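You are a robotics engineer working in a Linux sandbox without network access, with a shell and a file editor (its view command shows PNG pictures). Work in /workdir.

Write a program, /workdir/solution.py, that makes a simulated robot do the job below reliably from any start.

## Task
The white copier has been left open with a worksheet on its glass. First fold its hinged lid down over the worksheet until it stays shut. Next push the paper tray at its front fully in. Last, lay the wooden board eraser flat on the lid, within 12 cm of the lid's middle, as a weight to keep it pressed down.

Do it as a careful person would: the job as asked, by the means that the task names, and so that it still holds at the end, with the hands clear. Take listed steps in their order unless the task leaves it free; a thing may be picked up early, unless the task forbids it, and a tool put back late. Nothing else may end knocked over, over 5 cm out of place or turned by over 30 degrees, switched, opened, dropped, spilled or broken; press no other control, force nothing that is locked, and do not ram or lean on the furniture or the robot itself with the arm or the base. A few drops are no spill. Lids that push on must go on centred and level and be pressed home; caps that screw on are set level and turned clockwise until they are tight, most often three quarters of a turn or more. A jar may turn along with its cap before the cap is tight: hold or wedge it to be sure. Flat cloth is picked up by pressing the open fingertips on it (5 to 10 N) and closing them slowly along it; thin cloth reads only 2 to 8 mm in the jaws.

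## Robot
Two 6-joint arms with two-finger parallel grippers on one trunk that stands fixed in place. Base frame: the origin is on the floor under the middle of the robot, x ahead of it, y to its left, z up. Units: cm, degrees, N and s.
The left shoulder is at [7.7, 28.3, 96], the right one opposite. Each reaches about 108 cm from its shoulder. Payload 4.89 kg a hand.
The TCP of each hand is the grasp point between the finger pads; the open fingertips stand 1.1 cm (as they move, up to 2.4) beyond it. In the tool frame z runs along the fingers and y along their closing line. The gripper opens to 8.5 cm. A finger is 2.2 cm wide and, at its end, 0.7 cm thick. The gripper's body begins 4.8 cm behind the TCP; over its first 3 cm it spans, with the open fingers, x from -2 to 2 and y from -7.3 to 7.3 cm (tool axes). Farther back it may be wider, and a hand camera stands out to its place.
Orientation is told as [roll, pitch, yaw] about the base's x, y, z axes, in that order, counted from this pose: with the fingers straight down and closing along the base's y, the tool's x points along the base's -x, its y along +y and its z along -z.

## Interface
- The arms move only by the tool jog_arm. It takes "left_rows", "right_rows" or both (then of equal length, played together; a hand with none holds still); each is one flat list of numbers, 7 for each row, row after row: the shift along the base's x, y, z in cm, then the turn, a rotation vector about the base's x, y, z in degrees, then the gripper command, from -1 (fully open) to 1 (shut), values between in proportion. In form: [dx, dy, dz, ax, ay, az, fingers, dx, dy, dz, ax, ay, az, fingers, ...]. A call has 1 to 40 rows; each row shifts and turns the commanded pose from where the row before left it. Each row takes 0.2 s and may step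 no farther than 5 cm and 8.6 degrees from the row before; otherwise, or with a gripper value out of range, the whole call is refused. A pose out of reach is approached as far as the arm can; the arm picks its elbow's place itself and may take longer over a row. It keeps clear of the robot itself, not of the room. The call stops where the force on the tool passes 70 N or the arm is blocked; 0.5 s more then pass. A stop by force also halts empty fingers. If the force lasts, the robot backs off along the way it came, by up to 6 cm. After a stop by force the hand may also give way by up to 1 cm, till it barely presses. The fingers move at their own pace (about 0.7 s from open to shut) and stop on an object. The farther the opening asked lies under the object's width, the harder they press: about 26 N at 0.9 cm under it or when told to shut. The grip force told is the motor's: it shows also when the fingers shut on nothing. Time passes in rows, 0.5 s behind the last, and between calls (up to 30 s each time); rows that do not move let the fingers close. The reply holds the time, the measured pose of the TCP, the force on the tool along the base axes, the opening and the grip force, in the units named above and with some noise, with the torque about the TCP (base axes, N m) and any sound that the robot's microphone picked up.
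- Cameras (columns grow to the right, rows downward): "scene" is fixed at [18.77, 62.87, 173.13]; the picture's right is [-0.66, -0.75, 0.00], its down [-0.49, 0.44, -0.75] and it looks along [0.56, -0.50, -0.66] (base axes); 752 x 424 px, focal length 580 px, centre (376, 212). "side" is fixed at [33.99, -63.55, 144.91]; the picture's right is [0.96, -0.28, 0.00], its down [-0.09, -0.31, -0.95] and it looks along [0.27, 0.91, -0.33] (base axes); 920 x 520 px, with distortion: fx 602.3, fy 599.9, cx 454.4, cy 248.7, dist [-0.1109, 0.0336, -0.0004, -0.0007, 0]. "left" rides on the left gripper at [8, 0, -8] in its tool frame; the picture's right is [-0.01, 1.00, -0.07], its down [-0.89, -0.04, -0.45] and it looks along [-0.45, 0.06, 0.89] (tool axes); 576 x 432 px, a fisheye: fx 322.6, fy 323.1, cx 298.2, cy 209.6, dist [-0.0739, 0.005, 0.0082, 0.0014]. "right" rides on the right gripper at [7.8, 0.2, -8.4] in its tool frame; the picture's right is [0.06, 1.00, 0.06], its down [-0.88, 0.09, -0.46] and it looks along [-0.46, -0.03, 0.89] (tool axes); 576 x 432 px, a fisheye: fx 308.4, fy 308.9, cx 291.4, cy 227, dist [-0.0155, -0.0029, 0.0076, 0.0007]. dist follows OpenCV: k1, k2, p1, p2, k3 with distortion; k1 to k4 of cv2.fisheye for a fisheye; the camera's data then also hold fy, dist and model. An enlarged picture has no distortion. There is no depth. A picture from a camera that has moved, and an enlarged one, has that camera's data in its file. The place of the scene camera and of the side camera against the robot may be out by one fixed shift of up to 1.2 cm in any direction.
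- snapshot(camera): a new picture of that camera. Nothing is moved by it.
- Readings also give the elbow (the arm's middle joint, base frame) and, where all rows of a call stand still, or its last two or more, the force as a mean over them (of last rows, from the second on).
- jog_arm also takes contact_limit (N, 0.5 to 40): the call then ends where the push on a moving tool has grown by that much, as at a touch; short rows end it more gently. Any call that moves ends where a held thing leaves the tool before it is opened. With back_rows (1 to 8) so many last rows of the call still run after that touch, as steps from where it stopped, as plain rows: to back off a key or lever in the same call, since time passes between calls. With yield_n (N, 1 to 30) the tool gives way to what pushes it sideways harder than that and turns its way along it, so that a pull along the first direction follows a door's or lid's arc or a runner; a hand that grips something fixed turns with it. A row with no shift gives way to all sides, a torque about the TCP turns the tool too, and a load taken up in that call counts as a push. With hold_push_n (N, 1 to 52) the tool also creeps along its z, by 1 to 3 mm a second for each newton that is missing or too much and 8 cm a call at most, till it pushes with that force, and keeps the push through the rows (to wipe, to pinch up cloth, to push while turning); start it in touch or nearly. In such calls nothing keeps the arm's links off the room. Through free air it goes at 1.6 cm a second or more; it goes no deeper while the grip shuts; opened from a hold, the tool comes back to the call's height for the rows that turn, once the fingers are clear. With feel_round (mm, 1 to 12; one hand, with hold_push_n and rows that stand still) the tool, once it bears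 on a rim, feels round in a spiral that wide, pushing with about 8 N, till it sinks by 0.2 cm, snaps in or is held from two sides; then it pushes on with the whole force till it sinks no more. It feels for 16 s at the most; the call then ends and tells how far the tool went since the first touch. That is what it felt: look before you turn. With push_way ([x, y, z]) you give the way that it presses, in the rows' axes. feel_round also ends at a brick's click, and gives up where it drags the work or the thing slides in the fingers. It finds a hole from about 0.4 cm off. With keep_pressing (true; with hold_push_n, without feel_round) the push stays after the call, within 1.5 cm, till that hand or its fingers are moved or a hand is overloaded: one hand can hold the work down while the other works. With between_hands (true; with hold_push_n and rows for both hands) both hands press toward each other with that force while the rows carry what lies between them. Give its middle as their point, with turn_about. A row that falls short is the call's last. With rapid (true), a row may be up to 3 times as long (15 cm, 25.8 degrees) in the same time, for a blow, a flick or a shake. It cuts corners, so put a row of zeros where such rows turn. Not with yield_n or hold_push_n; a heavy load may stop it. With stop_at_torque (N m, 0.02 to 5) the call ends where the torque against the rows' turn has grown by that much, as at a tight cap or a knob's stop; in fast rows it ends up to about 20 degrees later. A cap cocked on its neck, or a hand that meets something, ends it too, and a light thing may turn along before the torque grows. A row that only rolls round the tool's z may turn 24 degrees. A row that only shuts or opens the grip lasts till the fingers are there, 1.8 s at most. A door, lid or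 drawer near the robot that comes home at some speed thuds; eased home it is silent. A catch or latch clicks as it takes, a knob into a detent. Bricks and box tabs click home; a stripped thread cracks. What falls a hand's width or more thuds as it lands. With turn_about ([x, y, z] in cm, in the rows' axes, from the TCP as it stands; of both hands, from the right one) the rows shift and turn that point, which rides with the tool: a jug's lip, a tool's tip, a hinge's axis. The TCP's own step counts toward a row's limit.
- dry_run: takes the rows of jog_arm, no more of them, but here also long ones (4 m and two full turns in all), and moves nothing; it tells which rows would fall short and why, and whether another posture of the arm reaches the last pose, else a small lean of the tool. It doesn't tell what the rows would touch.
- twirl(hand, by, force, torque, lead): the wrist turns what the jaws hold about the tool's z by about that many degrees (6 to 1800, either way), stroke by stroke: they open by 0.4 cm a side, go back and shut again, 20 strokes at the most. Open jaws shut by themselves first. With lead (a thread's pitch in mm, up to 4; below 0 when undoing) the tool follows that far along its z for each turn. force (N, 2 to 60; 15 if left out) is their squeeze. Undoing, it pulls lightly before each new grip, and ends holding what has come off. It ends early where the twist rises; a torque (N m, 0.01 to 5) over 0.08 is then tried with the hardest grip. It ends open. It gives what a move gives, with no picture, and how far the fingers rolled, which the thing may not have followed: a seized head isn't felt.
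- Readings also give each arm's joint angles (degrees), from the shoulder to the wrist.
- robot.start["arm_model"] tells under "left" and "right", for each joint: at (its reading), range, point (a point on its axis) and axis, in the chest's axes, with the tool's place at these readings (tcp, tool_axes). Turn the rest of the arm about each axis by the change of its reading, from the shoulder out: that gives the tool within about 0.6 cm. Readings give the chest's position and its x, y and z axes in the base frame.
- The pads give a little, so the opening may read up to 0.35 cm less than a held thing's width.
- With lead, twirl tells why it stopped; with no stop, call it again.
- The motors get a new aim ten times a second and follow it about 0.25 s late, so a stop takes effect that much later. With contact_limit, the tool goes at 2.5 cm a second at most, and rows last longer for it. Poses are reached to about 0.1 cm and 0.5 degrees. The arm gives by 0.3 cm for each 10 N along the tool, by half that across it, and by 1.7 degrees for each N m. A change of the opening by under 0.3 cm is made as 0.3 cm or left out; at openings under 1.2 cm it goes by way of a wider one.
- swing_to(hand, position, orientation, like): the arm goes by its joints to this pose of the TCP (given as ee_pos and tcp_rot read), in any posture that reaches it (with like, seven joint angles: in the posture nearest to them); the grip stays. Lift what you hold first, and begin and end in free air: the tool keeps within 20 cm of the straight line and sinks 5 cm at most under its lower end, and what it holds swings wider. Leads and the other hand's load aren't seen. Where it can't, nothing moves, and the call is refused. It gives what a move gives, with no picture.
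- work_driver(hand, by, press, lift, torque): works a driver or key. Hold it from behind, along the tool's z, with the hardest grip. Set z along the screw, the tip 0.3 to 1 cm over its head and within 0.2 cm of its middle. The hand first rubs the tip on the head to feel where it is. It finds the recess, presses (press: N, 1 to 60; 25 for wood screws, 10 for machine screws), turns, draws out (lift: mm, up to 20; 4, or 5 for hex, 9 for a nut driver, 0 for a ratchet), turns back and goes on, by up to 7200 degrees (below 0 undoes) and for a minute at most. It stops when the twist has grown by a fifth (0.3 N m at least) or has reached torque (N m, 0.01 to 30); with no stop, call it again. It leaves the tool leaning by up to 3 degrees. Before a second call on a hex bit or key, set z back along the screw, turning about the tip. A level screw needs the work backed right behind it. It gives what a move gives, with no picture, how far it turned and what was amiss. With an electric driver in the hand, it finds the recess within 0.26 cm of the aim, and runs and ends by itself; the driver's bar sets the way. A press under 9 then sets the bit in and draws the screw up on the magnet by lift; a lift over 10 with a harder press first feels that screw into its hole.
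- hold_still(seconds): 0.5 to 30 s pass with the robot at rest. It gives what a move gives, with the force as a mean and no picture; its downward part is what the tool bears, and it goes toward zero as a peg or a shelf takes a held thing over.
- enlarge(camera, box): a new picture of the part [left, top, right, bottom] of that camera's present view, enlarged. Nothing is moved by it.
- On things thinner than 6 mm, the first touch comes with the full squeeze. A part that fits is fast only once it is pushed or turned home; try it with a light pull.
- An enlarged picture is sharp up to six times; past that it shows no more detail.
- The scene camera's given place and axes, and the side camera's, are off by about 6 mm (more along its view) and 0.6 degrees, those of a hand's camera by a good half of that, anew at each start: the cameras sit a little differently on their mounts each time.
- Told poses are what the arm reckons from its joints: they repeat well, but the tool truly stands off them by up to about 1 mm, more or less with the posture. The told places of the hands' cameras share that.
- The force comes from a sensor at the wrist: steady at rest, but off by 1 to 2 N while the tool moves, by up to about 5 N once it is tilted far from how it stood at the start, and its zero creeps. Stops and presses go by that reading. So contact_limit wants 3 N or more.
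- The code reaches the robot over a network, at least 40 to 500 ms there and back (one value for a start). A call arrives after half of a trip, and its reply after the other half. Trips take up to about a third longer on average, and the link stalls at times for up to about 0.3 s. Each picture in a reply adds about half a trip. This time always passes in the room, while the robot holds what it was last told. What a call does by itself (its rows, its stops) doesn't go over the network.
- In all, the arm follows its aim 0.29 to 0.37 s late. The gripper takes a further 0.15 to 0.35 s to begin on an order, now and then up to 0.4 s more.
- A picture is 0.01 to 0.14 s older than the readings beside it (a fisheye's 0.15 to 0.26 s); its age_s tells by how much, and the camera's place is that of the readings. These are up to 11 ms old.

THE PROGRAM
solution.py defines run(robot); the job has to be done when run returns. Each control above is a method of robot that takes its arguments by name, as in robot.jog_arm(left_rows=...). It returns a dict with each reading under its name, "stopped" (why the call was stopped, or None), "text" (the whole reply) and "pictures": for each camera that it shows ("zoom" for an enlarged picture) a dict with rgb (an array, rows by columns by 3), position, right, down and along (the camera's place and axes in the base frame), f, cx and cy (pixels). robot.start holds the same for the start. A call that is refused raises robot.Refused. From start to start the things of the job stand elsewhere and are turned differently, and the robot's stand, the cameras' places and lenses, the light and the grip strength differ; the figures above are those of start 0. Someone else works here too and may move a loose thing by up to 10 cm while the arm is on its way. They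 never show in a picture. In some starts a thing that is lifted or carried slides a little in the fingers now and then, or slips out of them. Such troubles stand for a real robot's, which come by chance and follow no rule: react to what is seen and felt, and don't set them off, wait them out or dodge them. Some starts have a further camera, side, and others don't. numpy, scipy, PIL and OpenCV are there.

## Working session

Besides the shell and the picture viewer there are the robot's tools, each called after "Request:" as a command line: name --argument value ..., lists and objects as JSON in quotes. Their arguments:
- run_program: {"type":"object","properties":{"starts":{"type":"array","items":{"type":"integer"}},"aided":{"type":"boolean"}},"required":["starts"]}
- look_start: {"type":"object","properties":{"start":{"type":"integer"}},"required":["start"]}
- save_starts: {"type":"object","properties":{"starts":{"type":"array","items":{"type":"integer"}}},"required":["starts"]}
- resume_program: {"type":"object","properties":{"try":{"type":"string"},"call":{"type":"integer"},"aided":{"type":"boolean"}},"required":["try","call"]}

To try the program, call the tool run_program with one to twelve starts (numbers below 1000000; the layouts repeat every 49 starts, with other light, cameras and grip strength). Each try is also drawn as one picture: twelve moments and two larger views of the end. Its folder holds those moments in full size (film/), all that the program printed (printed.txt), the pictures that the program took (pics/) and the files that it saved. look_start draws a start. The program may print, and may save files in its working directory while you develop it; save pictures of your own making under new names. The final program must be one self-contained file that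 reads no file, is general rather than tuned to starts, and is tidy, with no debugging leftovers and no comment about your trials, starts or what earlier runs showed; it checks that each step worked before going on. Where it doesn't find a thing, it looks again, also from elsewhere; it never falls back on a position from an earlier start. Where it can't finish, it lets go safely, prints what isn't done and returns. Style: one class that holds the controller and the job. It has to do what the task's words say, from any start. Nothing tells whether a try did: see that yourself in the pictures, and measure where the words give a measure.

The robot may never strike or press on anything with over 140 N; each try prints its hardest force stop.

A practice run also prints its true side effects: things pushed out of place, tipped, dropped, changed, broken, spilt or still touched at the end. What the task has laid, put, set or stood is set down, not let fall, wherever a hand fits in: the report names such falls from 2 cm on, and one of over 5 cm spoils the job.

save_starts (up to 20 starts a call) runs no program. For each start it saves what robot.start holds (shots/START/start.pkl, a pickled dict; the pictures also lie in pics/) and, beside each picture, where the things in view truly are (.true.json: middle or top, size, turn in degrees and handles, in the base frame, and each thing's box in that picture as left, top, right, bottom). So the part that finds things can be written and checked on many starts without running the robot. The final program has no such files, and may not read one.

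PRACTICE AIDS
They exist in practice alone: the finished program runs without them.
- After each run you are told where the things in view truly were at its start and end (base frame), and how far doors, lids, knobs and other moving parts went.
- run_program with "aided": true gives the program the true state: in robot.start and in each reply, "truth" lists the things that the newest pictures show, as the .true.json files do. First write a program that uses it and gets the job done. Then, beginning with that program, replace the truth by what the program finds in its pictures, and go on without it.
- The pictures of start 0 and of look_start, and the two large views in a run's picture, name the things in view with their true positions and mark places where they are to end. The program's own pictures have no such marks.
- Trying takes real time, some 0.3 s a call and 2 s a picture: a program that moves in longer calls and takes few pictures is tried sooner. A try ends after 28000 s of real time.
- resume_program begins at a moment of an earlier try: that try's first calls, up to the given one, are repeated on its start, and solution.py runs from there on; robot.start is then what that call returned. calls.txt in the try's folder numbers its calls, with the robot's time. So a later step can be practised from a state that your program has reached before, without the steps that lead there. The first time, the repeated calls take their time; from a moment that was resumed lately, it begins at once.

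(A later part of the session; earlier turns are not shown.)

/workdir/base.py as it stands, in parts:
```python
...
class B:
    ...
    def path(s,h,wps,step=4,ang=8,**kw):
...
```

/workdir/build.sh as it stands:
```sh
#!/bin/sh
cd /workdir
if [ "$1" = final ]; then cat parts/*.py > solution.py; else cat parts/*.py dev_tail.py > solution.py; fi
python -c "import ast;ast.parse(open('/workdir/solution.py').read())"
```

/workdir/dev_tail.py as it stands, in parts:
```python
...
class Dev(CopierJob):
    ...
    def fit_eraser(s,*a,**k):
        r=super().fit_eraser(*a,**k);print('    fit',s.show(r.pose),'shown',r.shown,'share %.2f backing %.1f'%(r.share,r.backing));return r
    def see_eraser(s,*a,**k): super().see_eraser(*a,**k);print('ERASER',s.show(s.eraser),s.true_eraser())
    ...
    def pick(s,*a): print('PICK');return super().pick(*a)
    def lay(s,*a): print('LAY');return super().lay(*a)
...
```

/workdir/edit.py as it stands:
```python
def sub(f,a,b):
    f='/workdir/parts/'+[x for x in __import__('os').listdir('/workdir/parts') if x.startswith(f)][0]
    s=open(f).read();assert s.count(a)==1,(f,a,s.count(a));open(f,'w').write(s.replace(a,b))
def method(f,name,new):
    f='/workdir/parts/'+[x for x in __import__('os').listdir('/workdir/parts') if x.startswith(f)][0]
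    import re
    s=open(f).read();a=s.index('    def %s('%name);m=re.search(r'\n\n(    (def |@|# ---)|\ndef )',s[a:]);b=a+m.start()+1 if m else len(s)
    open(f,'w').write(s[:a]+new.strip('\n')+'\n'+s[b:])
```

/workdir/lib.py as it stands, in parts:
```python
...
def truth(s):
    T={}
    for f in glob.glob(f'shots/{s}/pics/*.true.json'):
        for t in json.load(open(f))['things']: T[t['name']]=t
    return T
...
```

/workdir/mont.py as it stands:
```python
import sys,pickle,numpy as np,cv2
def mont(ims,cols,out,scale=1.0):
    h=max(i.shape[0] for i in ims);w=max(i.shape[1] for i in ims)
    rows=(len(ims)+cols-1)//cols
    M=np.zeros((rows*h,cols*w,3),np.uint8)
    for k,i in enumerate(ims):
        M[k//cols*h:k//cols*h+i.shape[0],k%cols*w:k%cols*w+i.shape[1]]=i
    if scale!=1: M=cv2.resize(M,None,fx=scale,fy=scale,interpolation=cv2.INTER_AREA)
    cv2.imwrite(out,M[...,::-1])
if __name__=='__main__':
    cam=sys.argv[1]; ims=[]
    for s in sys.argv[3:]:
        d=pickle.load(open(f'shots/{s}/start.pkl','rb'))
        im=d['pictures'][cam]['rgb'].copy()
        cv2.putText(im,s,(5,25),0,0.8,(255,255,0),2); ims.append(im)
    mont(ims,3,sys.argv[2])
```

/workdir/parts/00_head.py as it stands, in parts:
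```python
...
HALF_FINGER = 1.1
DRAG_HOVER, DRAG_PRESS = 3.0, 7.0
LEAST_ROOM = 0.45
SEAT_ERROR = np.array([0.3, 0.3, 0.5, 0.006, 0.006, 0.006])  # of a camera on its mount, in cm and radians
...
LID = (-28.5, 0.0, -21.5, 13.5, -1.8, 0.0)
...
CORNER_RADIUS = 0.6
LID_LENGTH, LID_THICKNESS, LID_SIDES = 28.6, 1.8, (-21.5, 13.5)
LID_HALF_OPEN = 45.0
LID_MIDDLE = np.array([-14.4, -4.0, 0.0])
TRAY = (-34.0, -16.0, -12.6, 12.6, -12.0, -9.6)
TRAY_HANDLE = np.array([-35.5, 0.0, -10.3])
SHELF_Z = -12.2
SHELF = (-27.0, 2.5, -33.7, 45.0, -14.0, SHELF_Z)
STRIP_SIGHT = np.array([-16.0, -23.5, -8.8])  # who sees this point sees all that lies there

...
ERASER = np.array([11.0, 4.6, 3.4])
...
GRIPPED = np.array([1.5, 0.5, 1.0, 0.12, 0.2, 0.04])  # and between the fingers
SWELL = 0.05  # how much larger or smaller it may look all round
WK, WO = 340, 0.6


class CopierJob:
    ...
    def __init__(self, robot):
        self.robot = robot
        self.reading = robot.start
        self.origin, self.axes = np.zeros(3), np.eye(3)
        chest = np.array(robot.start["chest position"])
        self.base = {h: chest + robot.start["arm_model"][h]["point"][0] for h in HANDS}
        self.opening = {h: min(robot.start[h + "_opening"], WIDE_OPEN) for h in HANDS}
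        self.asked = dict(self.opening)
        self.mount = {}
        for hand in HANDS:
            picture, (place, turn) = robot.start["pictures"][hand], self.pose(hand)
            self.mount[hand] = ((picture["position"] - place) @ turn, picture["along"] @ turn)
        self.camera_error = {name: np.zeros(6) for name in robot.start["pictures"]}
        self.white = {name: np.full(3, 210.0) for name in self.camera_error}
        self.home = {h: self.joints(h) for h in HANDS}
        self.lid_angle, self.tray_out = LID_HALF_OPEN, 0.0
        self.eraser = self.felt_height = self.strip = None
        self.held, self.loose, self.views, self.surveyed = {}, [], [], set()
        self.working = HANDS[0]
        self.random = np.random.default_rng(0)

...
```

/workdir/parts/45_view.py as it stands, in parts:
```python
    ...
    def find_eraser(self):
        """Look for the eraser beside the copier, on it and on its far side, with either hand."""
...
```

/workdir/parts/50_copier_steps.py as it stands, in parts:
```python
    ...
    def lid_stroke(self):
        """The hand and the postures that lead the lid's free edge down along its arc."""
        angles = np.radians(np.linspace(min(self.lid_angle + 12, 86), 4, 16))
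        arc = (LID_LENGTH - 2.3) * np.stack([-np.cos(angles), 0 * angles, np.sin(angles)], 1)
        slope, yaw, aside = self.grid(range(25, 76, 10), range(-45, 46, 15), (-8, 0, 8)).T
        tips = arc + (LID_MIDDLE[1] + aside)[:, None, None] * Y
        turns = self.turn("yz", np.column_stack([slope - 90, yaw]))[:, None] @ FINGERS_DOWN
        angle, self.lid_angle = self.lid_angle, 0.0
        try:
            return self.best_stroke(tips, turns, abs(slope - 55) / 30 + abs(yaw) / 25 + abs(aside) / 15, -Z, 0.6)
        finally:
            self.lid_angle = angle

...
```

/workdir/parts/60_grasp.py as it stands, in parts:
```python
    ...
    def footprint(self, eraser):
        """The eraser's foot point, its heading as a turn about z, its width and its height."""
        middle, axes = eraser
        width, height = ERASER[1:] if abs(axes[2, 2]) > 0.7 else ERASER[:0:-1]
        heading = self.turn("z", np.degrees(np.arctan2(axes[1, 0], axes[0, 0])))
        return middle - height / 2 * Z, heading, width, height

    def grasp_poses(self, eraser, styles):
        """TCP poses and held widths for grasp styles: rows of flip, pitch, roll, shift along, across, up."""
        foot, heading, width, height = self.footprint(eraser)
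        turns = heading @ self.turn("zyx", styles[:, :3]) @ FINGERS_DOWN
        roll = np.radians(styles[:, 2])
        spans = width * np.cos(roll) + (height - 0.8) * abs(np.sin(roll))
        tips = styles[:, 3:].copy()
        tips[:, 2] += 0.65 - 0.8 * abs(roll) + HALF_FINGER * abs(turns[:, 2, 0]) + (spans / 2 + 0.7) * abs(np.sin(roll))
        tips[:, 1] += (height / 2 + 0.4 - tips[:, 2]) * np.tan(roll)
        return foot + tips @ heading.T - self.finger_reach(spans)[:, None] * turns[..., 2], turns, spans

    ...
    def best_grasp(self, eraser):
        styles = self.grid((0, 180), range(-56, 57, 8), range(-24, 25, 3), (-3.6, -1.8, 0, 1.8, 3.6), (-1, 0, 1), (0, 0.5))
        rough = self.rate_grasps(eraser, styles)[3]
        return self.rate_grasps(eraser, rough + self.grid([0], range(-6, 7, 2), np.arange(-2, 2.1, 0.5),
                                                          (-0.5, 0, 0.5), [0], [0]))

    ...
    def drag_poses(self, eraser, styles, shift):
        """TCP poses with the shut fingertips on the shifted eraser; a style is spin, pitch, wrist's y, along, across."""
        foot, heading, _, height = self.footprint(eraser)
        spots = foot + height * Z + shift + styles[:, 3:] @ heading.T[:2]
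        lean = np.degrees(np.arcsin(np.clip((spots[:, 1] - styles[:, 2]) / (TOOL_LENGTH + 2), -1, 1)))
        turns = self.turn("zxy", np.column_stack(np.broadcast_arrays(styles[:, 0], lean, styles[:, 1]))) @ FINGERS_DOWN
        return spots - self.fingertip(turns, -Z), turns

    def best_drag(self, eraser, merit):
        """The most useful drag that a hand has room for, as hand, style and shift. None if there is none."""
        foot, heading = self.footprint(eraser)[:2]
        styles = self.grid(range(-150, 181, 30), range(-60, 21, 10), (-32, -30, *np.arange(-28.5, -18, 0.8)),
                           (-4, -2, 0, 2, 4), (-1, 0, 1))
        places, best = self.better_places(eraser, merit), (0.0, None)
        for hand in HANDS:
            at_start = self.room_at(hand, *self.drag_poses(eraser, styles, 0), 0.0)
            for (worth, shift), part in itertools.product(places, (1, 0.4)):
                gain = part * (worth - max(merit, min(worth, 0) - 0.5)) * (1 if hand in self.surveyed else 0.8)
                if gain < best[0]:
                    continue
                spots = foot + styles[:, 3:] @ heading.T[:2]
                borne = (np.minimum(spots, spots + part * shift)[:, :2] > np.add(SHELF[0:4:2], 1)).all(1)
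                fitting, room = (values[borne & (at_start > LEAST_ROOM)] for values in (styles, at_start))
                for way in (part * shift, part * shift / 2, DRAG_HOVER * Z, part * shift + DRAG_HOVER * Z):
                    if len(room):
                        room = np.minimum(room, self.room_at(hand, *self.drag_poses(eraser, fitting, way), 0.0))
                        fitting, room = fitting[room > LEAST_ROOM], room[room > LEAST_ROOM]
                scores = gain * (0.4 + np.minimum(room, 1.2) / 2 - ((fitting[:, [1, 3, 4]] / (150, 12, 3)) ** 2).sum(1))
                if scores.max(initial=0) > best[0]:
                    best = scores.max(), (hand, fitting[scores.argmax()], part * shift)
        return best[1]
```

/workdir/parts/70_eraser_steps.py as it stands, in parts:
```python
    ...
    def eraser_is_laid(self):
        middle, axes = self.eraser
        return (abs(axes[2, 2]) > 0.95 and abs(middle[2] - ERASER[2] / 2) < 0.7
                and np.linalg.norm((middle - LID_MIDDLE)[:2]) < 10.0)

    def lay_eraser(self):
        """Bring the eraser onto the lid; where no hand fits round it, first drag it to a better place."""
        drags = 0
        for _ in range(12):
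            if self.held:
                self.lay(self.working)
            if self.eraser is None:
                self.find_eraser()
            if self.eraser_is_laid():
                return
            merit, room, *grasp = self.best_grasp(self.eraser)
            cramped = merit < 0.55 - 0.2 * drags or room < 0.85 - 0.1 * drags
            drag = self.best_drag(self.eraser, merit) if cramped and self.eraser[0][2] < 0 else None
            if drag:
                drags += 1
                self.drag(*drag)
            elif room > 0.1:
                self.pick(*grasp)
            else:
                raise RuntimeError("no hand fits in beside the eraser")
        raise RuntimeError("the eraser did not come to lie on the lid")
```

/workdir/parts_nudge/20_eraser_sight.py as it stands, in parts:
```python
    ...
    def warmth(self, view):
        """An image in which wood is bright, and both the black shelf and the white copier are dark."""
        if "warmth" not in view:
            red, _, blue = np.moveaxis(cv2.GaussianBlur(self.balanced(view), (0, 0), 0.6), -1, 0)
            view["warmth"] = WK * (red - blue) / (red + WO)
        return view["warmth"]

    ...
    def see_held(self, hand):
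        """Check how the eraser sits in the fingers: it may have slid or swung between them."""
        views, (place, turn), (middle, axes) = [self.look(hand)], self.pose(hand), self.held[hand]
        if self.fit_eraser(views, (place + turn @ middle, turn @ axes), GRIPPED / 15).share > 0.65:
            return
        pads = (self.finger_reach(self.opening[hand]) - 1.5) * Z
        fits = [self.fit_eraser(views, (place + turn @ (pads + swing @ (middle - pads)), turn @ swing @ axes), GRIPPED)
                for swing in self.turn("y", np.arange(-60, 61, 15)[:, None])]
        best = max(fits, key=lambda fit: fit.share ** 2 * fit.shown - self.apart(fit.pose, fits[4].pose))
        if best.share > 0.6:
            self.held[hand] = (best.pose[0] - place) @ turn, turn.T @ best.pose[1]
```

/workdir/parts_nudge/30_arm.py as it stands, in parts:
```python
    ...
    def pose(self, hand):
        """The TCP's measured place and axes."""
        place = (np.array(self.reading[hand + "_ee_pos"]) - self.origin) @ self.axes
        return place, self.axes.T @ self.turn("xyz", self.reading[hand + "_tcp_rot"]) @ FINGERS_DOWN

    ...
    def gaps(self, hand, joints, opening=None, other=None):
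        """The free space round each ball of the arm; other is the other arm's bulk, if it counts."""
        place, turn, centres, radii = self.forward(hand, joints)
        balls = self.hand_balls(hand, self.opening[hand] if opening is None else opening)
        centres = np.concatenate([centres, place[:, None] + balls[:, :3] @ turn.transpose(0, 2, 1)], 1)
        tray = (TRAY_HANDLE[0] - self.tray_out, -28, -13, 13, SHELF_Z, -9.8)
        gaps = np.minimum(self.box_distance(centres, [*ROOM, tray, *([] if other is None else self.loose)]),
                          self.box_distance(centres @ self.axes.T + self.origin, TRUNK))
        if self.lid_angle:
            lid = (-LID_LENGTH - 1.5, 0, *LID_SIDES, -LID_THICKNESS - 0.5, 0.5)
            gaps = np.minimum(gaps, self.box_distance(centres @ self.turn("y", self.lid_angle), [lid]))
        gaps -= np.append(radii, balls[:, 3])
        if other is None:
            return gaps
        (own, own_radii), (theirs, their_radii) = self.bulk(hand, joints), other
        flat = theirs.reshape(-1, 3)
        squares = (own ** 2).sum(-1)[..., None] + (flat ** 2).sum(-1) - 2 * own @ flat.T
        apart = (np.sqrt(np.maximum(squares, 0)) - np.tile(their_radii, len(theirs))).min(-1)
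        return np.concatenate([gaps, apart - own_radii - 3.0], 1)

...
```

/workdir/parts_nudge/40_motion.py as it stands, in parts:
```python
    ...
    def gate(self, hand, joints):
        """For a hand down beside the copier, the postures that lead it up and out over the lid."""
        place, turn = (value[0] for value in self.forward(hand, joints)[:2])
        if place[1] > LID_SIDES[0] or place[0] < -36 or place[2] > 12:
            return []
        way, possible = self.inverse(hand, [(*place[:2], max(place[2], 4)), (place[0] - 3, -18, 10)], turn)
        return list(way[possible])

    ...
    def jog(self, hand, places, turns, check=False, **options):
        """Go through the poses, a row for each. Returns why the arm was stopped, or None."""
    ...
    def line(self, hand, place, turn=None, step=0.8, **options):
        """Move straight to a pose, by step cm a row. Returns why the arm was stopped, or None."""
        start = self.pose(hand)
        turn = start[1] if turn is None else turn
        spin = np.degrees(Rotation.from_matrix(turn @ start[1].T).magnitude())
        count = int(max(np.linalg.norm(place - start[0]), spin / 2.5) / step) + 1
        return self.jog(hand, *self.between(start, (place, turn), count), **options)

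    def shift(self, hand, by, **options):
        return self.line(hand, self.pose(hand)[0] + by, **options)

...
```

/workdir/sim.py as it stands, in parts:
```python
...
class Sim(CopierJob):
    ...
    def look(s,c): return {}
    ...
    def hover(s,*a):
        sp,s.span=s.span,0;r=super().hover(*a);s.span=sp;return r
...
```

```bash
cd /workdir && cat probe2.py && ls runs | tail -15 && cat sim.py summ.py dev.py
```

```text
def probe(s):
    s.find_eraser();sg=-1
    for F,pitch in ((7,-10),(14,-10),(25,-10),(38,-10),(14,-45),(3,-10)):
        e=s.eraser;sh=(-3 if e[0][0]>-18 else 3)*X
        st=s.grid(range(-150,181,30),range(-60,31,10),(-32,-30,*np.arange(-28.5,-20,.6),-18),[0],[0]);opt=[]
        for h in HANDS:
            r=np.min([s.room_at(h,*s.drag_poses(e,st,p+u*Z),0.) for p in (0,sh) for u in (0,3)],0)
            m=np.minimum(r,1)-abs(st[:,1]-pitch)/200;opt.append((m.max()+.1*(h==s.working),r[m.argmax()],h,st[m.argmax()]))
        _,r,h,style=max(opt,key=lambda o:o[0])
        P,T=s.drag_poses(e,style[None],0);s.hover(h,P[0]+3*Z,T[0],0.);s.reading=s.robot.hold_still(seconds=.5);f0=s.force(h)
        s.line(h,P[0]-Z,T[0],step=.15,contact_limit=4);p=s.pose(h)[0]
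        s.jog(h,np.vstack([[p]*8,np.linspace(p,p+sh,10)[1:]]),T[0],hold_push_n=F,push_way=[0,0,-1]);f=s.force(h)-f0
        s.shift(h,3*Z);s.see_eraser([s.look(h)])
        if s.eraser is None: s.find_eraser()
        print('PROBE',F,style[:3],f,'mu %.2f'%(np.hypot(*f[:2])/f[2]),'moved',s.eraser[0]-e[0])
Dev.lay_eraser=probe
020_start23
020_start30
020_start34
020_start9
021_start20
021_start24
021_start29
021_start30
021_start32
021_start54
021_start59
021_start61
021_start72
021_start9
022_start72
"""Offline kinematic stand-in: runs the planning of the whole job with true places."""
from dev import *
from multiprocessing import Pool
import traceback
def yaw(e): return (np.degrees(np.arctan2(e[1][1,0],e[1][0,0]))+90)%180-90
class Sim(CopierJob):
    def setpose(s,h,p,R):
        s.reading=dict(s.reading);q,ok=s.inverse(h,p,R)
        s.reading[h+'_ee_pos']=s.axes@p+s.origin
        s.reading[h+'_tcp_rot']=Rotation.from_matrix(s.axes@R@FINGERS_DOWN.T).as_euler('xyz',degrees=True)
        s.reading[h+'_joint angles']=np.insert(q[0],2,0)
    def jog(s,h,places,turns,check=False,**o):
        turns=np.broadcast_to(turns,(len(places),3,3));s.t+=.2*len(places)+.8
        for p,R in zip(places,turns):
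            if h in s.held and 'contact_limit' in o and p[1]>-20 and (p+R@s.held[h][0])[2]<1.65: return 'touch'
            if o.get('contact_limit')==4 and p[2]<s.floor: return 'touch'
            s.setpose(h,p,R)
        if check and not (s.phase=='tray' and places[-1][2]<0 and places[0][2]<0):
            g=s.gaps(h,s.inverse(h,places,turns)[0],other=s.bulk(s.other(h),s.joints(s.other(h))))
            if g.min()<s.least[0]: s.least=(g.min(),s.phase,worst(g.min(0),1))
    def set_jaws(s,h,op,rows=1):
        s.asked[h]=op;s.opening[h]=op if not s.span or op>s.span else s.span
    def press_home(s,h,way,home):
        p,R=s.pose(h);s.setpose(h,p+way*(home-(p+s.fingertip(R,way))@way),R);s.out+=' '+h[0];return 0.
    def fit_copier(s,*a,**k): pass
    def see_eraser(s,c=None,trusted=0): s.note_eraser(s.E)
    def see_lid(s,v): return 0.
    see_tray=see_lid
    def look(s,c): return {}
    def see_held(s,h): pass
    def survey(s,*a): p,s.phase=s.phase,'survey';r=super().survey(*a);s.phase=p;return r
    def hover(s,*a):
        sp,s.span=s.span,0;r=super().hover(*a);s.span=sp;return r
    def drag(s,h,st,sh):
        s.phase='drag';s.out+=' |%s %s|'%(h[0],st.round(0).astype(int).tolist());s.floor=s.drag_poses(s.eraser,st[None],0)[0][0,2];super().drag(h,st,sh);e=s.E;r=s.r;s.floor=-99
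        s.E=(e[0]+sh+r.normal(0,.15,3)*(1,1,0),Rz(r.normal(0,.01)*np.linalg.norm(sh))@e[1]);s.see_eraser()
    def better_places(s,*a): o=s.out;r=super().better_places(*a);s.out=o;return r
    def best_grasp(s,e):
        g=super().best_grasp(e);s.out+=' (%.1f %.1f %.0f) m%.2f r%.2f'%(*e[0][:2],yaw(e),g[0],g[1]);return g
    def pick(s,h,st,op):
        s.phase='pick';s.out+=' PICK %s %s'%(h[0],st.round(1).tolist());s.span=s.grasp_poses(s.eraser,st[None])[2][0];return super().pick(h,st,op)
    def lay(s,h):
        s.phase='lay';p,R=s.lay_pose(h);s.E=(p+R@s.held[h][0],R@s.held[h][1]);super().lay(h);s.span=0;s.out+=' LAID %.0f'%np.linalg.norm((s.E[0]-LID_MIDDLE)[:2])
def one(a):
    s,k=a;_,e=job(s);j=Sim(Fake(start(s)));j.origin,j.axes=_.origin,_.axes;r=j.r=np.random.default_rng(100*s+k);t=time.process_time()
    while k:
        e=(np.array([r.uniform(-22,-7),r.uniform(-31.8,-25),-10.5]),Rz(r.uniform(0,np.pi)))
        if e[0][1]+5.5*abs(e[1][1,0])+2.3*abs(e[1][0,0])<-22.3: break
    T=truth(s);j.lid_angle=T['copier lid']['now'];j.tray_out=T['copier paper tray']['now']
    j.E=e;j.span=0;j.t=0;j.out='%d/%d'%(s,k);j.least=(9,'','')
    try:
        j.phase='lid';j.shut_lid();j.phase='tray';j.push_tray();j.lay_eraser();j.phase='home';j.withdraw()
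    except RuntimeError as x: j.out+=' FAIL %s %s'%(j.phase,x)
    except Exception: j.out+=traceback.format_exc()
    return j.out+' least %.2f %s %s'%j.least+' cpu %.0fs t %.0f'%(time.process_time()-t,j.t)
if __name__=='__main__':
  S=eval(sys.argv[1]);K=eval(sys.argv[2]) if len(sys.argv)>2 else [0]
  with Pool(2) as p:
    for o in p.imap(one,[(s,k) for k in K for s in S]): print(o,flush=True)
import re,sys
L=open('v/sim.txt').read().split('\n');n=0
for l in L:
    m=re.search(r'least (\S+)',l);g=re.findall(r' m(\S+) r',l)
    if l and (not m or 'FAIL' in l or float(m[1])<.6 or float(g[-1])<.1 or l.count('|')>2): print(l[:330]);n+=1
print(n,'of',len(L),sum('|' in l for l in L),'dragged')
from lib import *
import glob,time
def source(): return ''.join(open(f).read() for f in sorted(glob.glob('/workdir/parts/*.py')))
exec(source(),globals())
class Fake:
    class Refused(Exception): pass
    def __init__(s,st): s.start=st
def job(s):
    j=CopierJob(Fake(start(s)));o,y=frame(s);j.origin=o;j.axes=Rz(y)
    e=truth(s)['board eraser']
    return j,((np.array(e['centre'])-o)@j.axes,Rz(np.radians(e['yaw'])-y))
names=['up']*5+['elb']+['fore']*8+['bump','cap']+['w1']*3+['w2']*2+['w3a','w3b','w3c','w3d']+[n for n in ['tip','pad','pad2','spr','palm','base']+['cpl']*5 for _ in range(4)]+['cam','brk']+['blk']*4
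def worst(g,n=4):
    b={}
    for k,v in zip(names,g): b[k]=min(v,b.get(k,99))
    return ' '.join('%s %.2f'%kv for kv in sorted(b.items(),key=lambda kv:kv[1])[:n])
RUNS=[r for r in sorted(glob.glob('runs/016_*'))]+['runs/015_start%d'%s for s in (22,14,8)]
def logged(j,run):
    """views of a logged run: (kind, view, eraser truth, reading)"""
    out=[];felt=None
    for l in pickle.load(open(run+'/log.pkl','rb'))[2]:
        if l[0]=='felt': felt=l[1];continue
        j.reading=l[4];j.lid_angle=0.;j.opening={h:float(np.clip(l[4][h+'_opening'],0,8.5)) for h in HANDS}
        out.append((l[0],j.view(l[1],l[2]),l[3],l[4]))
    return out,felt
def replay(run):
    st,log=pickle.load(open(f'runs/{run}/log.pkl','rb'));j=CopierJob(Fake(st))
    def at(i,later=None):
        c,p,state,T=log[i];j.__dict__.update({k:(dict(v) if isinstance(v,dict) else v) for k,v in state.items()});v=j.view(c,p)
        if later is not None: j.__dict__.update({k:log[later][2][k] for k in('origin','axes','camera_error')})
        e=T.get('board eraser')
        return v,e and ((np.array(e['centre'])-j.origin)@j.axes,j.axes.T@j.turn('z',e['yaw']))
    return j,at,log
def overlay(j,v,poses,scale=2,image=None):
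    im=cv2.resize(v['rgb'] if image is None else image,None,fx=scale,fy=scale,interpolation=cv2.INTER_CUBIC).copy()
    for (m,a),col in zip(poses,[(0,255,0),(255,0,255),(0,255,255)]):
        rim,out=j.outline(WOOD,EDGE_RADIUS,(j.eye(v)[0]-m)@a,.5)
        for p in (j.project(v,m+rim@a.T)+.5)*scale: cv2.circle(im,p.astype(int).tolist(),1,col,-1)
    return im
```

```bash
cd /workdir && cat > /tmp/e1.py <<'EOF'
import sys; sys.path.insert(0,'/workdir')
from edit import *
sub('00','DRAG_HOVER, DRAG_PRESS = 3.0, 7.0\n','DRAG_HOVER = 3.0\nDRAG_PRESSES = (15.0, 22.0, 30.0)  # the next one is used once the fingertips have slipped\n')
sub('00','WK, WO = 340, 0.6\n','')
sub('20','WK * (red - blue) / (red + WO)','340 * (red - blue) / (red + 0.6)')
sub('00','TRAY = (-34.0, -16.0, -12.6, 12.6, -12.0, -9.6)\n','')
sub('00','LID_LENGTH, LID_THICKNESS, LID_SIDES = 28.6, 1.8, (-21.5, 13.5)\n','LID_PRESS_RADIUS = 26.3\n')
sub('30','''            lid = (-LID_LENGTH - 1.5, 0, *LID_SIDES, -LID_THICKNESS - 0.5, 0.5)
''','''            lid = np.add(LID, (-1.6, 0, 0, 0, -0.5, 0.5))
''')
sub('40','place[1] > LID_SIDES[0]','place[1] > LID[2]')
sub('50','(LID_LENGTH - 2.3)','LID_PRESS_RADIUS')
sub('00','self.eraser = self.felt_height = self.strip = None','self.eraser = self.felt_height = None')
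sub('00','  # who sees this point sees all that lies there','  # in view from wherever the shelf right of the copier is')
method('70','drag','''
    def drag(self, hand, style, shift, press):
        """Press the shut fingertips on the eraser and slide it along the shelf. Tells whether they slipped on it."""
        ways = np.linspace(0 * shift, shift, int(np.linalg.norm(shift) / 0.35) + 2)
        places, turns = self.drag_poses(self.eraser, style[None], ways)
        if not self.hover(hand, places[0] + DRAG_HOVER * Z, turns[0], 0.0):
            return False
        began = self.eraser[0]
        touched = self.line(hand, places[0] - Z, turns[0], step=0.2, contact_limit=4)
        higher = (self.pose(hand)[0] - places[0]) * Z
        if touched and higher[2] < 0.7:
            rows = np.maximum(np.arange(-7, len(ways)), 0)
            self.jog(hand, places[rows] + higher, turns[rows], hold_push_n=press, push_way=[0, 0, -1])
        self.shift(hand, DRAG_HOVER * Z, contact_limit=15)
        self.see_eraser([self.look(hand)])
        return self.eraser is not None and (self.eraser[0] - began - shift / 2) @ shift < 0
''')
method('70','lay_eraser','''
    def lay_eraser(self):
        """Bring the eraser onto the lid; where no hand fits round it, first drag it to a better place."""
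        drags = slips = 0
        for _ in range(12):
            if self.held:
                self.lay(self.working)
            if self.eraser is None:
                self.find_eraser()
            if self.eraser_is_laid():
                return
            merit, room, *grasp = self.best_grasp(self.eraser)
            effort = drags - min(slips, len(DRAG_PRESSES) - 1)
            cramped = merit < 0.55 - 0.2 * effort or room < 0.85 - 0.1 * effort
            drag = self.best_drag(self.eraser, merit) if cramped and self.eraser[0][2] < 0 else None
            if drag:
                drags += 1
                slips += self.drag(*drag, DRAG_PRESSES[drags - 1 - effort])
            elif room > 0.1:
                self.pick(*grasp)
            else:
                raise RuntimeError("no hand fits in beside the eraser")
        raise RuntimeError("the eraser did not come to lie on the lid")
''')
sub('60','''                spots = foot + styles[:, 3:] @ heading.T[:2]
                borne = (np.minimum(spots, spots + part * shift)[:, :2] > np.add(SHELF[0:4:2], 1)).all(1)
''','''                spots = foot + styles[:, 3:] @ heading.T[:2]
                borne = (np.minimum(spots, spots + part * shift)[:, :2] > np.add(SHELF[0:4:2], 1)).all(1)
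                lead = SHELF_FRICTION * height * (shift @ heading)[:2] / np.linalg.norm(shift)
                borne &= (abs(styles[:, 3:] + lead) < np.array([ERASER[0], width]) / 2 - 0.1).all(1)
''')
sub('60','foot, heading = self.footprint(eraser)[:2]\n        styles','foot, heading, width, height = self.footprint(eraser)\n        styles')
sub('00','SHELF_Z = -12.2\n','SHELF_Z, SHELF_FRICTION = -12.2, 0.45\n')
sub('50','X, 0.3)','X, 0.1)')
EOF
python /tmp/e1.py; tail -c 50 parts/70*; echo; for s in $(seq 0 35); do ls shots/$s/pics | grep -c side.png; done | tr '\n' ' '; python - <<'EOF'
from lib import *
print([truth(s)['board eraser']['tilt'] for s in range(36)])
print([truth(s)['board eraser'].get('size') for s in range(0,36,4)])
EOF
grep -h -B3 "^HELD" runs/01[789]_*/printed.txt runs/021_*/printed.txt | grep -E "^(    fit|HELD)" | sed 's/  */ /g' | awk '/fit/{f=$0} /HELD/{print f " || " $0}' | sed 's/fit \[[^]]*\]//' | cut -c1-220 | head -70
```

```text
rror("the eraser did not come to lie on the lid")

1 1 1 1 1 1 1 1 1 1 1 1 1 1 1 1 1 1 1 1 1 1 1 1 1 1 1 1 1 1 1 1 1 1 1 1 [0, 0, 0, 0, 0, 0, 0, 0, 0, 0, 0, 0, 0, 0, 0, 0, 0, 0, 0, 0, 0, 0, 0, 0, 0, 0, 0, 0, 0, 0, 0, 0, 0, 0, 0, 0]
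[[11.0, 4.6, 3.4], [11.0, 4.6, 3.4], [11.0, 4.6, 3.4], [11.0, 4.6, 3.4], [11.0, 4.6, 3.4], [11.0, 4.6, 3.4], [11.0, 4.6, 3.4], [11.0, 4.6, 3.4], [11.0, 4.6, 3.4]]
  42 tilt 0 shown 24 share 0.81 backing 6.3 || HELD [-0.6 0. 1.66] [-0.6 0. 1.66] [-19.24 -28.88 -6.09] 42 tilt 0 TRUE [-19.19 -28.83 -6.14] 42 tilt 0 0
  42 tilt 1 shown 36 share 0.95 backing 7.7 || HELD [-0.6 0. 1.66] [-0.6 0. 1.66] [-14.44 -4.05 5.21] 42 tilt 0 TRUE [-14.34 -3.95 5.16] 43 tilt 0 0
  44 tilt 59 shown 1 share 0.00 backing 0.0 || HELD [-1.23 0. 1.3 ] [-0.93 0.17 1.04] [-21.29 -28.86 -5.7 ] 57 tilt 1 TRUE [-20.97 -28.7 -5.91] 56 tilt 0 0
  56 tilt 0 shown 34 share 0.94 backing 9.6 || HELD [-0.93 0.17 1.04] [-0.93 0.17 1.04] [-14.43 -4.01 5.17] 56 tilt 0 TRUE [-14.15 -3.89 4.99] 56 tilt 0 1
  23 tilt 0 shown 22 share 0.79 backing 6.9 || HELD [-1.07 0. 1.34] [-1.07 0. 1.34] [-19.71 -31.2 -6.05] 23 tilt 0 TRUE [-19.75 -31.18 -6.14] 23 tilt 0 0
  83 tilt 0 shown 25 share 0.89 backing 7.9 || HELD [-1.07 0. 1.34] [-1.07 0. 1.34] [-14.4 -3.99 5.19] 83 tilt 0 TRUE [-14.5 -3.97 5.16] 83 tilt 0 0
  -30 tilt 0 shown 17 share 0.89 backing 7.9 || HELD [-1.47 0. 1.05] [-1.47 0. 1.05] [-11.32 -30.93 -6.17] -30 tilt 0 TRUE [-11.34 -30.84 -5.97] -30 tilt 0 5
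  -30 tilt 0 shown 17 share 0.89 backing 7.9 || HELD [-1.47 0. 1.05] [-1.47 0. 1.05] [-14.36 -4.04 5.32] -30 tilt 0 TRUE [-14.46 -3.99 5.43] -29 tilt 0 5
  11 tilt 0 shown 46 share 0.73 backing 0.3 || HELD [-2.1 -0. 4.45] [-2.1 -0. 4.45] [-20.32 -27.42 -6.32] 11 tilt 0 TRUE [-20.31 -27.47 -6.23] 11 tilt 0 1
  11 tilt 0 shown 46 share 0.90 backing 0.4 || HELD [-2.1 -0. 4.45] [-2.1 -0. 4.45] [-14.37 -4.07 5.24] 11 tilt 0 TRUE [-14.33 -4.11 5.27] 11 tilt 0 0
  78 tilt 0 shown 33 share 0.69 backing 11.2 || HELD [-1.98 -0. 0.94] [-1.98 -0. 0.94] [-18. -29.98 -6.12] 78 tilt 0 TRUE [-18. -30.14 -6.06] 78 tilt 0 1
  88 tilt 1 shown 33 share 0.69 backing 11.3 || HELD [-1.98 -0. 0.94] [-1.98 -0. 0.94] [-18.41 -7.01 5.22] 88 tilt 1 TRUE [-18.36 -7.16 5.34] 88 tilt 0 1
  -32 tilt 1 shown 36 share 0.95 backing 9.6 || HELD [2.86 0. 0.85] [2.86 0. 0.85] [-22.41 -29.18 -6.16] -32 tilt 0 TRUE [-22.44 -29.16 -5.93] -32 tilt 0 4
  -32 tilt 0 shown 38 share 0.95 backing 9.9 || HELD [2.86 0. 0.85] [2.86 0. 0.85] [-18.41 -3.95 5.27] -32 tilt 0 TRUE [-18.5 -3.91 5.47] -32 tilt 0 4
  -27 tilt 1 shown 17 share 0.89 backing 5.5 || HELD [-3.01 0. 0.29] [-3.01 0. 0.29] [-11.39 -29.98 -6.16] -27 tilt 1 TRUE [-11.39 -30. -5.86] -27 tilt 0 5
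  -26 tilt 0 shown 18 share 0.90 backing 5.6 || HELD [-3.01 0. 0.29] [-3.01 0. 0.29] [-14.4 -4.05 5.23] -26 tilt 0 TRUE [-14.41 -4.03 5.54] -27 tilt 0 4
  16 tilt 0 shown 36 share 0.95 backing 7.4 || HELD [-0.13 0. 1.85] [-0.13 0. 1.85] [-22.39 -30.28 -6.29] 16 tilt 0 TRUE [-22.37 -30.18 -6.29] 16 tilt 0 0
  16 tilt 0 shown 37 share 0.95 backing 7.4 || HELD [-0.13 0. 1.85] [-0.13 0. 1.85] [-20.41 -6.98 5.2 ] 16 tilt 0 TRUE [-20.42 -6.9 5.31] 16 tilt 0 0
  15 tilt 0 shown 29 share 0.94 backing 3.2 || HELD [-1.43 0. 2.23] [-1.43 0. 2.23] [-11.67 -29.15 -6.01] 15 tilt 0 TRUE [-11.73 -29.13 -5.92] 15 tilt 0 0
  16 tilt 0 shown 29 share 0.94 backing 3.3 || HELD [-1.43 0. 2.23] [-1.43 0. 2.23] [-14.49 -4. 5.19] 16 tilt 0 TRUE [-14.55 -4. 5.18] 16 tilt 0 0
  -39 tilt 60 shown 0 share 0.00 backing 0.0 || HELD [-2.18 0. 1.01] [-2.14 -0.11 0.96] [-14.15 -28.5 -5.93] -42 tilt 1 TRUE [-14.18 -28.63 -5.94] -42 tilt 0 1
  -42 tilt 0 shown 33 share 0.94 backing 8.7 || HELD [-2.14 -0.11 0.96] [-2.14 -0.11 0.96] [-14.44 -3.95 5.22] -42 tilt 0 TRUE [-14.18 -28.63 -5.94] -42 tilt 0 1
  -55 tilt 0 shown 24 share 0.92 backing 9.6 || HELD [1.21 0. 1.18] [1.21 0. 1.18] [-15.77 -31.76 -6.02] -55 tilt 0 TRUE [-15.82 -31.82 -5.89] -55 tilt 0 1
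  -55 tilt 0 shown 36 share 0.95 backing 11.9 || HELD [1.21 0. 1.18] [1.21 0. 1.18] [-14.4 -3.96 5.15] -55 tilt 0 TRUE [-14.47 -4.05 5.31] -55 tilt 0 0
  74 tilt 0 shown 18 share 0.85 backing 7.2 || HELD [-1.68 0. 1.21] [-1.68 0. 1.21] [-15.04 -29.05 -6.08] 74 tilt 0 TRUE [-15.07 -29.03 -6.01] 73 tilt 0 1
  74 tilt 0 shown 29 share 0.94 backing 8.6 || HELD [-1.68 0. 1.21] [-1.68 0. 1.21] [-14.41 -3.93 5.21] 74 tilt 0 TRUE [-14.43 -3.94 5.19] 74 tilt 0 1
  10 tilt 0 shown 31 share 0.94 backing 6.0 || HELD [-0.66 -0. 1.78] [-0.66 -0. 1.78] [-18.14 -30.03 -6.17] 10 tilt 0 TRUE [-18.15 -29.99 -6.12] 11 tilt 0 3
  11 tilt 0 shown 32 share 0.94 backing 6.1 || HELD [-0.66 -0. 1.78] [-0.66 -0. 1.78] [-14.38 -4.02 5.27] 11 tilt 0 TRUE [-14.49 -4.01 5.38] 11 tilt 0 4
  32 tilt 0 shown 36 share 0.66 backing 5.2 || HELD [-3.98 0. 1.11] [-3.98 0. 1.11] [-11.71 -28.06 -6.21] 32 tilt 0 TRUE [-11.81 -28.07 -5.75] 31 tilt 0 9
  32 tilt 1 shown 37 share 0.69 backing 6.0 || HELD [-3.98 0. 1.11] [-3.98 0. 1.11] [-14.37 -4.01 5.2 ] 32 tilt 1 TRUE [-14.38 -4.08 5.25] 31 tilt 0 11
  -71 tilt 0 shown 32 share 0.94 backing 11.9 || HELD [-0.44 0. 1.69] [-0.44 0. 1.69] [-12.68 -29.82 -6.42] -71 tilt 0 TRUE [-12.79 -29.61 -6.14] -72 tilt 0 7
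  -71 tilt 0 shown 35 share 0.92 backing 13.3 || HELD [-0.44 0. 1.69] [-0.44 0. 1.69] [-14.38 -3.96 5.25] -71 tilt 0 TRUE [-14.49 -3.86 5.46] -71 tilt 0 7
  21 tilt 0 shown 41 share 0.95 backing 3.2 || HELD [-3.69 0. 2.41] [-3.69 0. 2.41] [-16.77 -27.03 -5.91] 21 tilt 0 TRUE [-16.95 -27.05 -6.02] 21 tilt 0 0
  21 tilt 0 shown 42 share 0.95 backing 3.2 || HELD [-3.69 0. 2.41] [-3.69 0. 2.41] [-14.3 -4.05 5.21] 21 tilt 0 TRUE [-14.39 -4.12 5.08] 20 tilt 0 0
  -37 tilt 0 shown 16 share 0.83 backing 4.0 || HELD [-2.77 -0. 0.65] [-2.77 -0. 0.65] [-20.34 -29.22 -6.13] -37 tilt 0 TRUE [-20.37 -29.21 -5.91] -36 tilt 0 4
  -37 tilt 0 shown 17 share 0.89 backing 6.1 || HELD [-2.77 -0. 0.65] [-2.77 -0. 0.65] [-14.49 -3.96 5.18] -37 tilt 0 TRUE [-14.5 -3.95 5.39] -36 tilt 0 5
  39 tilt 0 shown 36 share 0.95 backing 8.8 || HELD [-1.37 0. 1.75] [-1.37 0. 1.75] [-14.4 -30.13 -6.45] 39 tilt 0 TRUE [-14.41 -30.05 -6.58] 39 tilt 0 4
  39 tilt 0 shown 36 share 0.95 backing 8.8 || HELD [-1.37 0. 1.75] [-1.37 0. 1.75] [-14.39 -4. 5.22] 39 tilt 0 TRUE [-14.45 -3.98 5.12] 39 tilt 0 3
  38 tilt 0 shown 41 share 0.95 backing 7.9 || HELD [-1.85 0. 1.75] [-1.85 0. 1.75] [-18.46 -28.26 -5.99] 38 tilt 0 TRUE [-18.44 -28.08 -5.99] 38 tilt 0 0
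  38 tilt 1 shown 41 share 0.95 backing 7.9 || HELD [-1.85 0. 1.75] [-1.85 0. 1.75] [-18.42 -7. 5.24] 38 tilt 0 TRUE [-18.37 -6.86 5.21] 38 tilt 0 1
  32 tilt 0 shown 30 share 0.94 backing 8.3 || HELD [-2.19 0. 1.39] [-2.19 0. 1.39] [-18.38 -30.78 -6.37] 32 tilt 0 TRUE [-18.33 -30.76 -6.59] 31 tilt 0 3
  82 tilt 0 shown 31 share 0.94 backing 9.8 || HELD [-2.19 0. 1.39] [-2.19 0. 1.39] [-18.41 -6.94 5.23] 82 tilt 0 TRUE [-18.34 -6.9 4.81] 81 tilt 0 7
  -23 tilt 62 shown 36 share 0.18 backing 1.9 || HELD [-2. 0. 5.73] [-2.89 0. 6.38] [-22.86 -30.53 -5.62] -15 tilt 6 TRUE [-23.17 -30.08 -6.14] -10 tilt 0 2
  -15 tilt 0 shown 55 share 0.96 backing 0.1 || HELD [-2.89 0. 6.38] [-2.89 0. 6.38] [-14.27 -3.97 5.24] -15 tilt 0 TRUE [-14.63 -3.46 4.76] -10 tilt 0 6
  43 tilt 0 shown 17 share 0.74 backing 3.1 || HELD [-1.48 -0. 3.29] [-1.48 -0. 3.29] [-24.86 -27.08 -7.08] 43 tilt 0 TRUE [-25.04 -27. -6.94] 42 tilt 0 4
  43 tilt 1 shown 37 share 0.95 backing 4.6 || HELD [-1.48 -0. 3.29] [-1.48 -0. 3.29] [-14.37 -3.81 5.24] 43 tilt 0 TRUE [-14.62 -3.74 5.26] 42 tilt 0 4
  38 tilt 0 shown 40 share 0.95 backing 7.9 || HELD [-1.86 0. 1.83] [-1.86 0. 1.83] [-18.32 -28.22 -6.15] 38 tilt 0 TRUE [-18.34 -28.15 -6.16] 38 tilt 0 0
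  38 tilt 0 shown 42 share 0.95 backing 8.0 || HELD [-1.86 0. 1.83] [-1.86 0. 1.83] [-16.41 -3.99 5.15] 38 tilt 0 TRUE [-16.43 -3.86 5.14] 38 tilt 0 0
  17 tilt 1 shown 27 share 0.66 backing 1.7 || HELD [-3.6 0. 4.07] [-3.6 0. 4.07] [-23.71 -27.75 -7.55] 17 tilt 0 TRUE [-23.83 -27.61 -7.56] 18 tilt 0 13
  -15 tilt 57 shown 22 share 0.17 backing 0.4 || HELD [-3.6 0. 4.07] [-3.66 0.26 4.33] [-14.3 -3.82 4.94] 18 tilt 12 TRUE [-14.57 -3.89 5.04] 18 tilt 0 13
  6 tilt 0 shown 47 share 0.96 backing 1.1 || HELD [-3.17 0. 4.78] [-3.17 0. 4.78] [-23.4 -28.7 -6.64] 6 tilt 0 TRUE [-23.43 -28.51 -6.82] 7 tilt 0 2
  6 tilt 0 shown 47 share 0.96 backing 1.2 || HELD [-3.17 0. 4.78] [-3.17 0. 4.78] [-14.42 -3.98 5.19] 6 tilt 0 TRUE [-14.46 -3.77 5.08] 6 tilt 0 2
  -2 tilt 0 shown 36 share 0.95 backing 13.9 || HELD [1.43 0. 1.74] [1.43 0. 1.74] [-21.14 -30.93 -6.27] -2 tilt 0 TRUE [-21.15 -30.77 -6.26] -2 tilt 0 1
  -2 tilt 1 shown 42 share 0.95 backing 14.1 || HELD [1.43 0. 1.74] [1.43 0. 1.74] [-16.49 -7.01 5.2 ] -2 tilt 0 TRUE [-16.47 -6.92 5.04] -2 tilt 0 4
  14 tilt 43 shown 37 share 0.44 backing 2.1 || HELD [ 2.72 -0. 5.27] [ 2.89 -0.11 5.14] [-23.34 -28.03 -6.17] -1 tilt 7 TRUE [-23.32 -28.06 -6.18] -1 tilt 0 9
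  19 tilt 0 shown 49 share 0.96 backing 12.3 || HELD [ 2.89 -0.11 5.14] [ 2.89 -0.11 5.14] [-14.36 -4.01 5.21] 19 tilt 0 TRUE [-14.41 -4.01 5.22] 19 tilt 0 2
  4 tilt 0 shown 32 share 0.94 backing 1.4 || HELD [-1.2 0. 2.61] [-1.2 0. 2.61] [-17.01 -29.77 -6.11] 4 tilt 0 TRUE [-16.98 -29.68 -6.18] 5 tilt 0 0
  4 tilt 0 shown 31 share 0.94 backing 1.4 || HELD [-1.2 0. 2.61] [-1.2 0. 2.61] [-14.39 -3.95 5.18] 4 tilt 0 TRUE [-14.46 -3.88 5.12] 5 tilt 0 0
  5 tilt 0 shown 40 share 0.95 backing 9.8 || HELD [-1.29 0. 1.68] [-1.29 0. 1.68] [-16.55 -30.08 -6.4 ] 5 tilt 0 TRUE [-16.56 -30.02 -6.42] 5 tilt 0 1
  5 tilt 0 shown 41 share 0.95 backing 9.9 || HELD [-1.29 0. 1.68] [-1.29 0. 1.68] [-14.44 -3.99 5.28] 5 tilt 0 TRUE [-14.44 -3.88 5.18] 5 tilt 0 1
  -0 tilt 0 shown 35 share 0.95 backing 2.0 || HELD [-1.24 0. 2.74] [-1.24 0. 2.74] [-20.67 -31.56 -6.08] -0 tilt 0 TRUE [-20.91 -31.48 -6.16] -0 tilt 0 0
  -0 tilt 0 shown 37 share 0.95 backing 2.1 || HELD [-1.24 0. 2.74] [-1.24 0. 2.74] [-14.32 -3.97 5.24] -0 tilt 0 TRUE [-20.91 -31.48 -6.16] -0 tilt 0 0
```

```bash
cd /workdir && cat > /tmp/e2.py <<'EOF'
import sys; sys.path.insert(0,'/workdir')
from edit import *
sub('20','''        if self.fit_eraser(views, (place + turn @ middle, turn @ axes), GRIPPED / 15).share > 0.65:
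            return
''','''        unmoved = self.fit_eraser(views, (place + turn @ middle, turn @ axes), GRIPPED / 15)
        if unmoved.share > 0.78:
            return
''')
sub('20','if best.share > 0.6:','if best.share > max(unmoved.share + 0.1, 0.6):')
EOF
python /tmp/e2.py && ./build.sh && (OMP_NUM_THREADS=1 timeout 560 python sim.py "range(36)" "[0,1,2]" > v/sim.txt; python summ.py)
```

```text
5/0 r r (-11.5 -29.1 -2) m-0.73 r-0.12Traceback (most recent call last):
  File "/workdir/sim.py", line 52, in one
    j.phase='lid';j.shut_lid();j.phase='tray';j.push_tray();j.lay_eraser();j.phase='home';j.withdraw()
                                                            ~~~~~~~~~~~~^^
  File "<string>", line 1159, in lay_eraser
TypeError: Sim.drag() takes 4 positional arguments but 5 were givenTraceback (most recent call last):
  File "/workdir/summ.py", line 5, in <module>
    if l and (not m or 'FAIL' in l or float(m[1])<.6 or float(g[-1])<.1 or l.count('|')>2): print(l[:330]);n+=1
                                                              ~^^^^
IndexError: list index out of range
```

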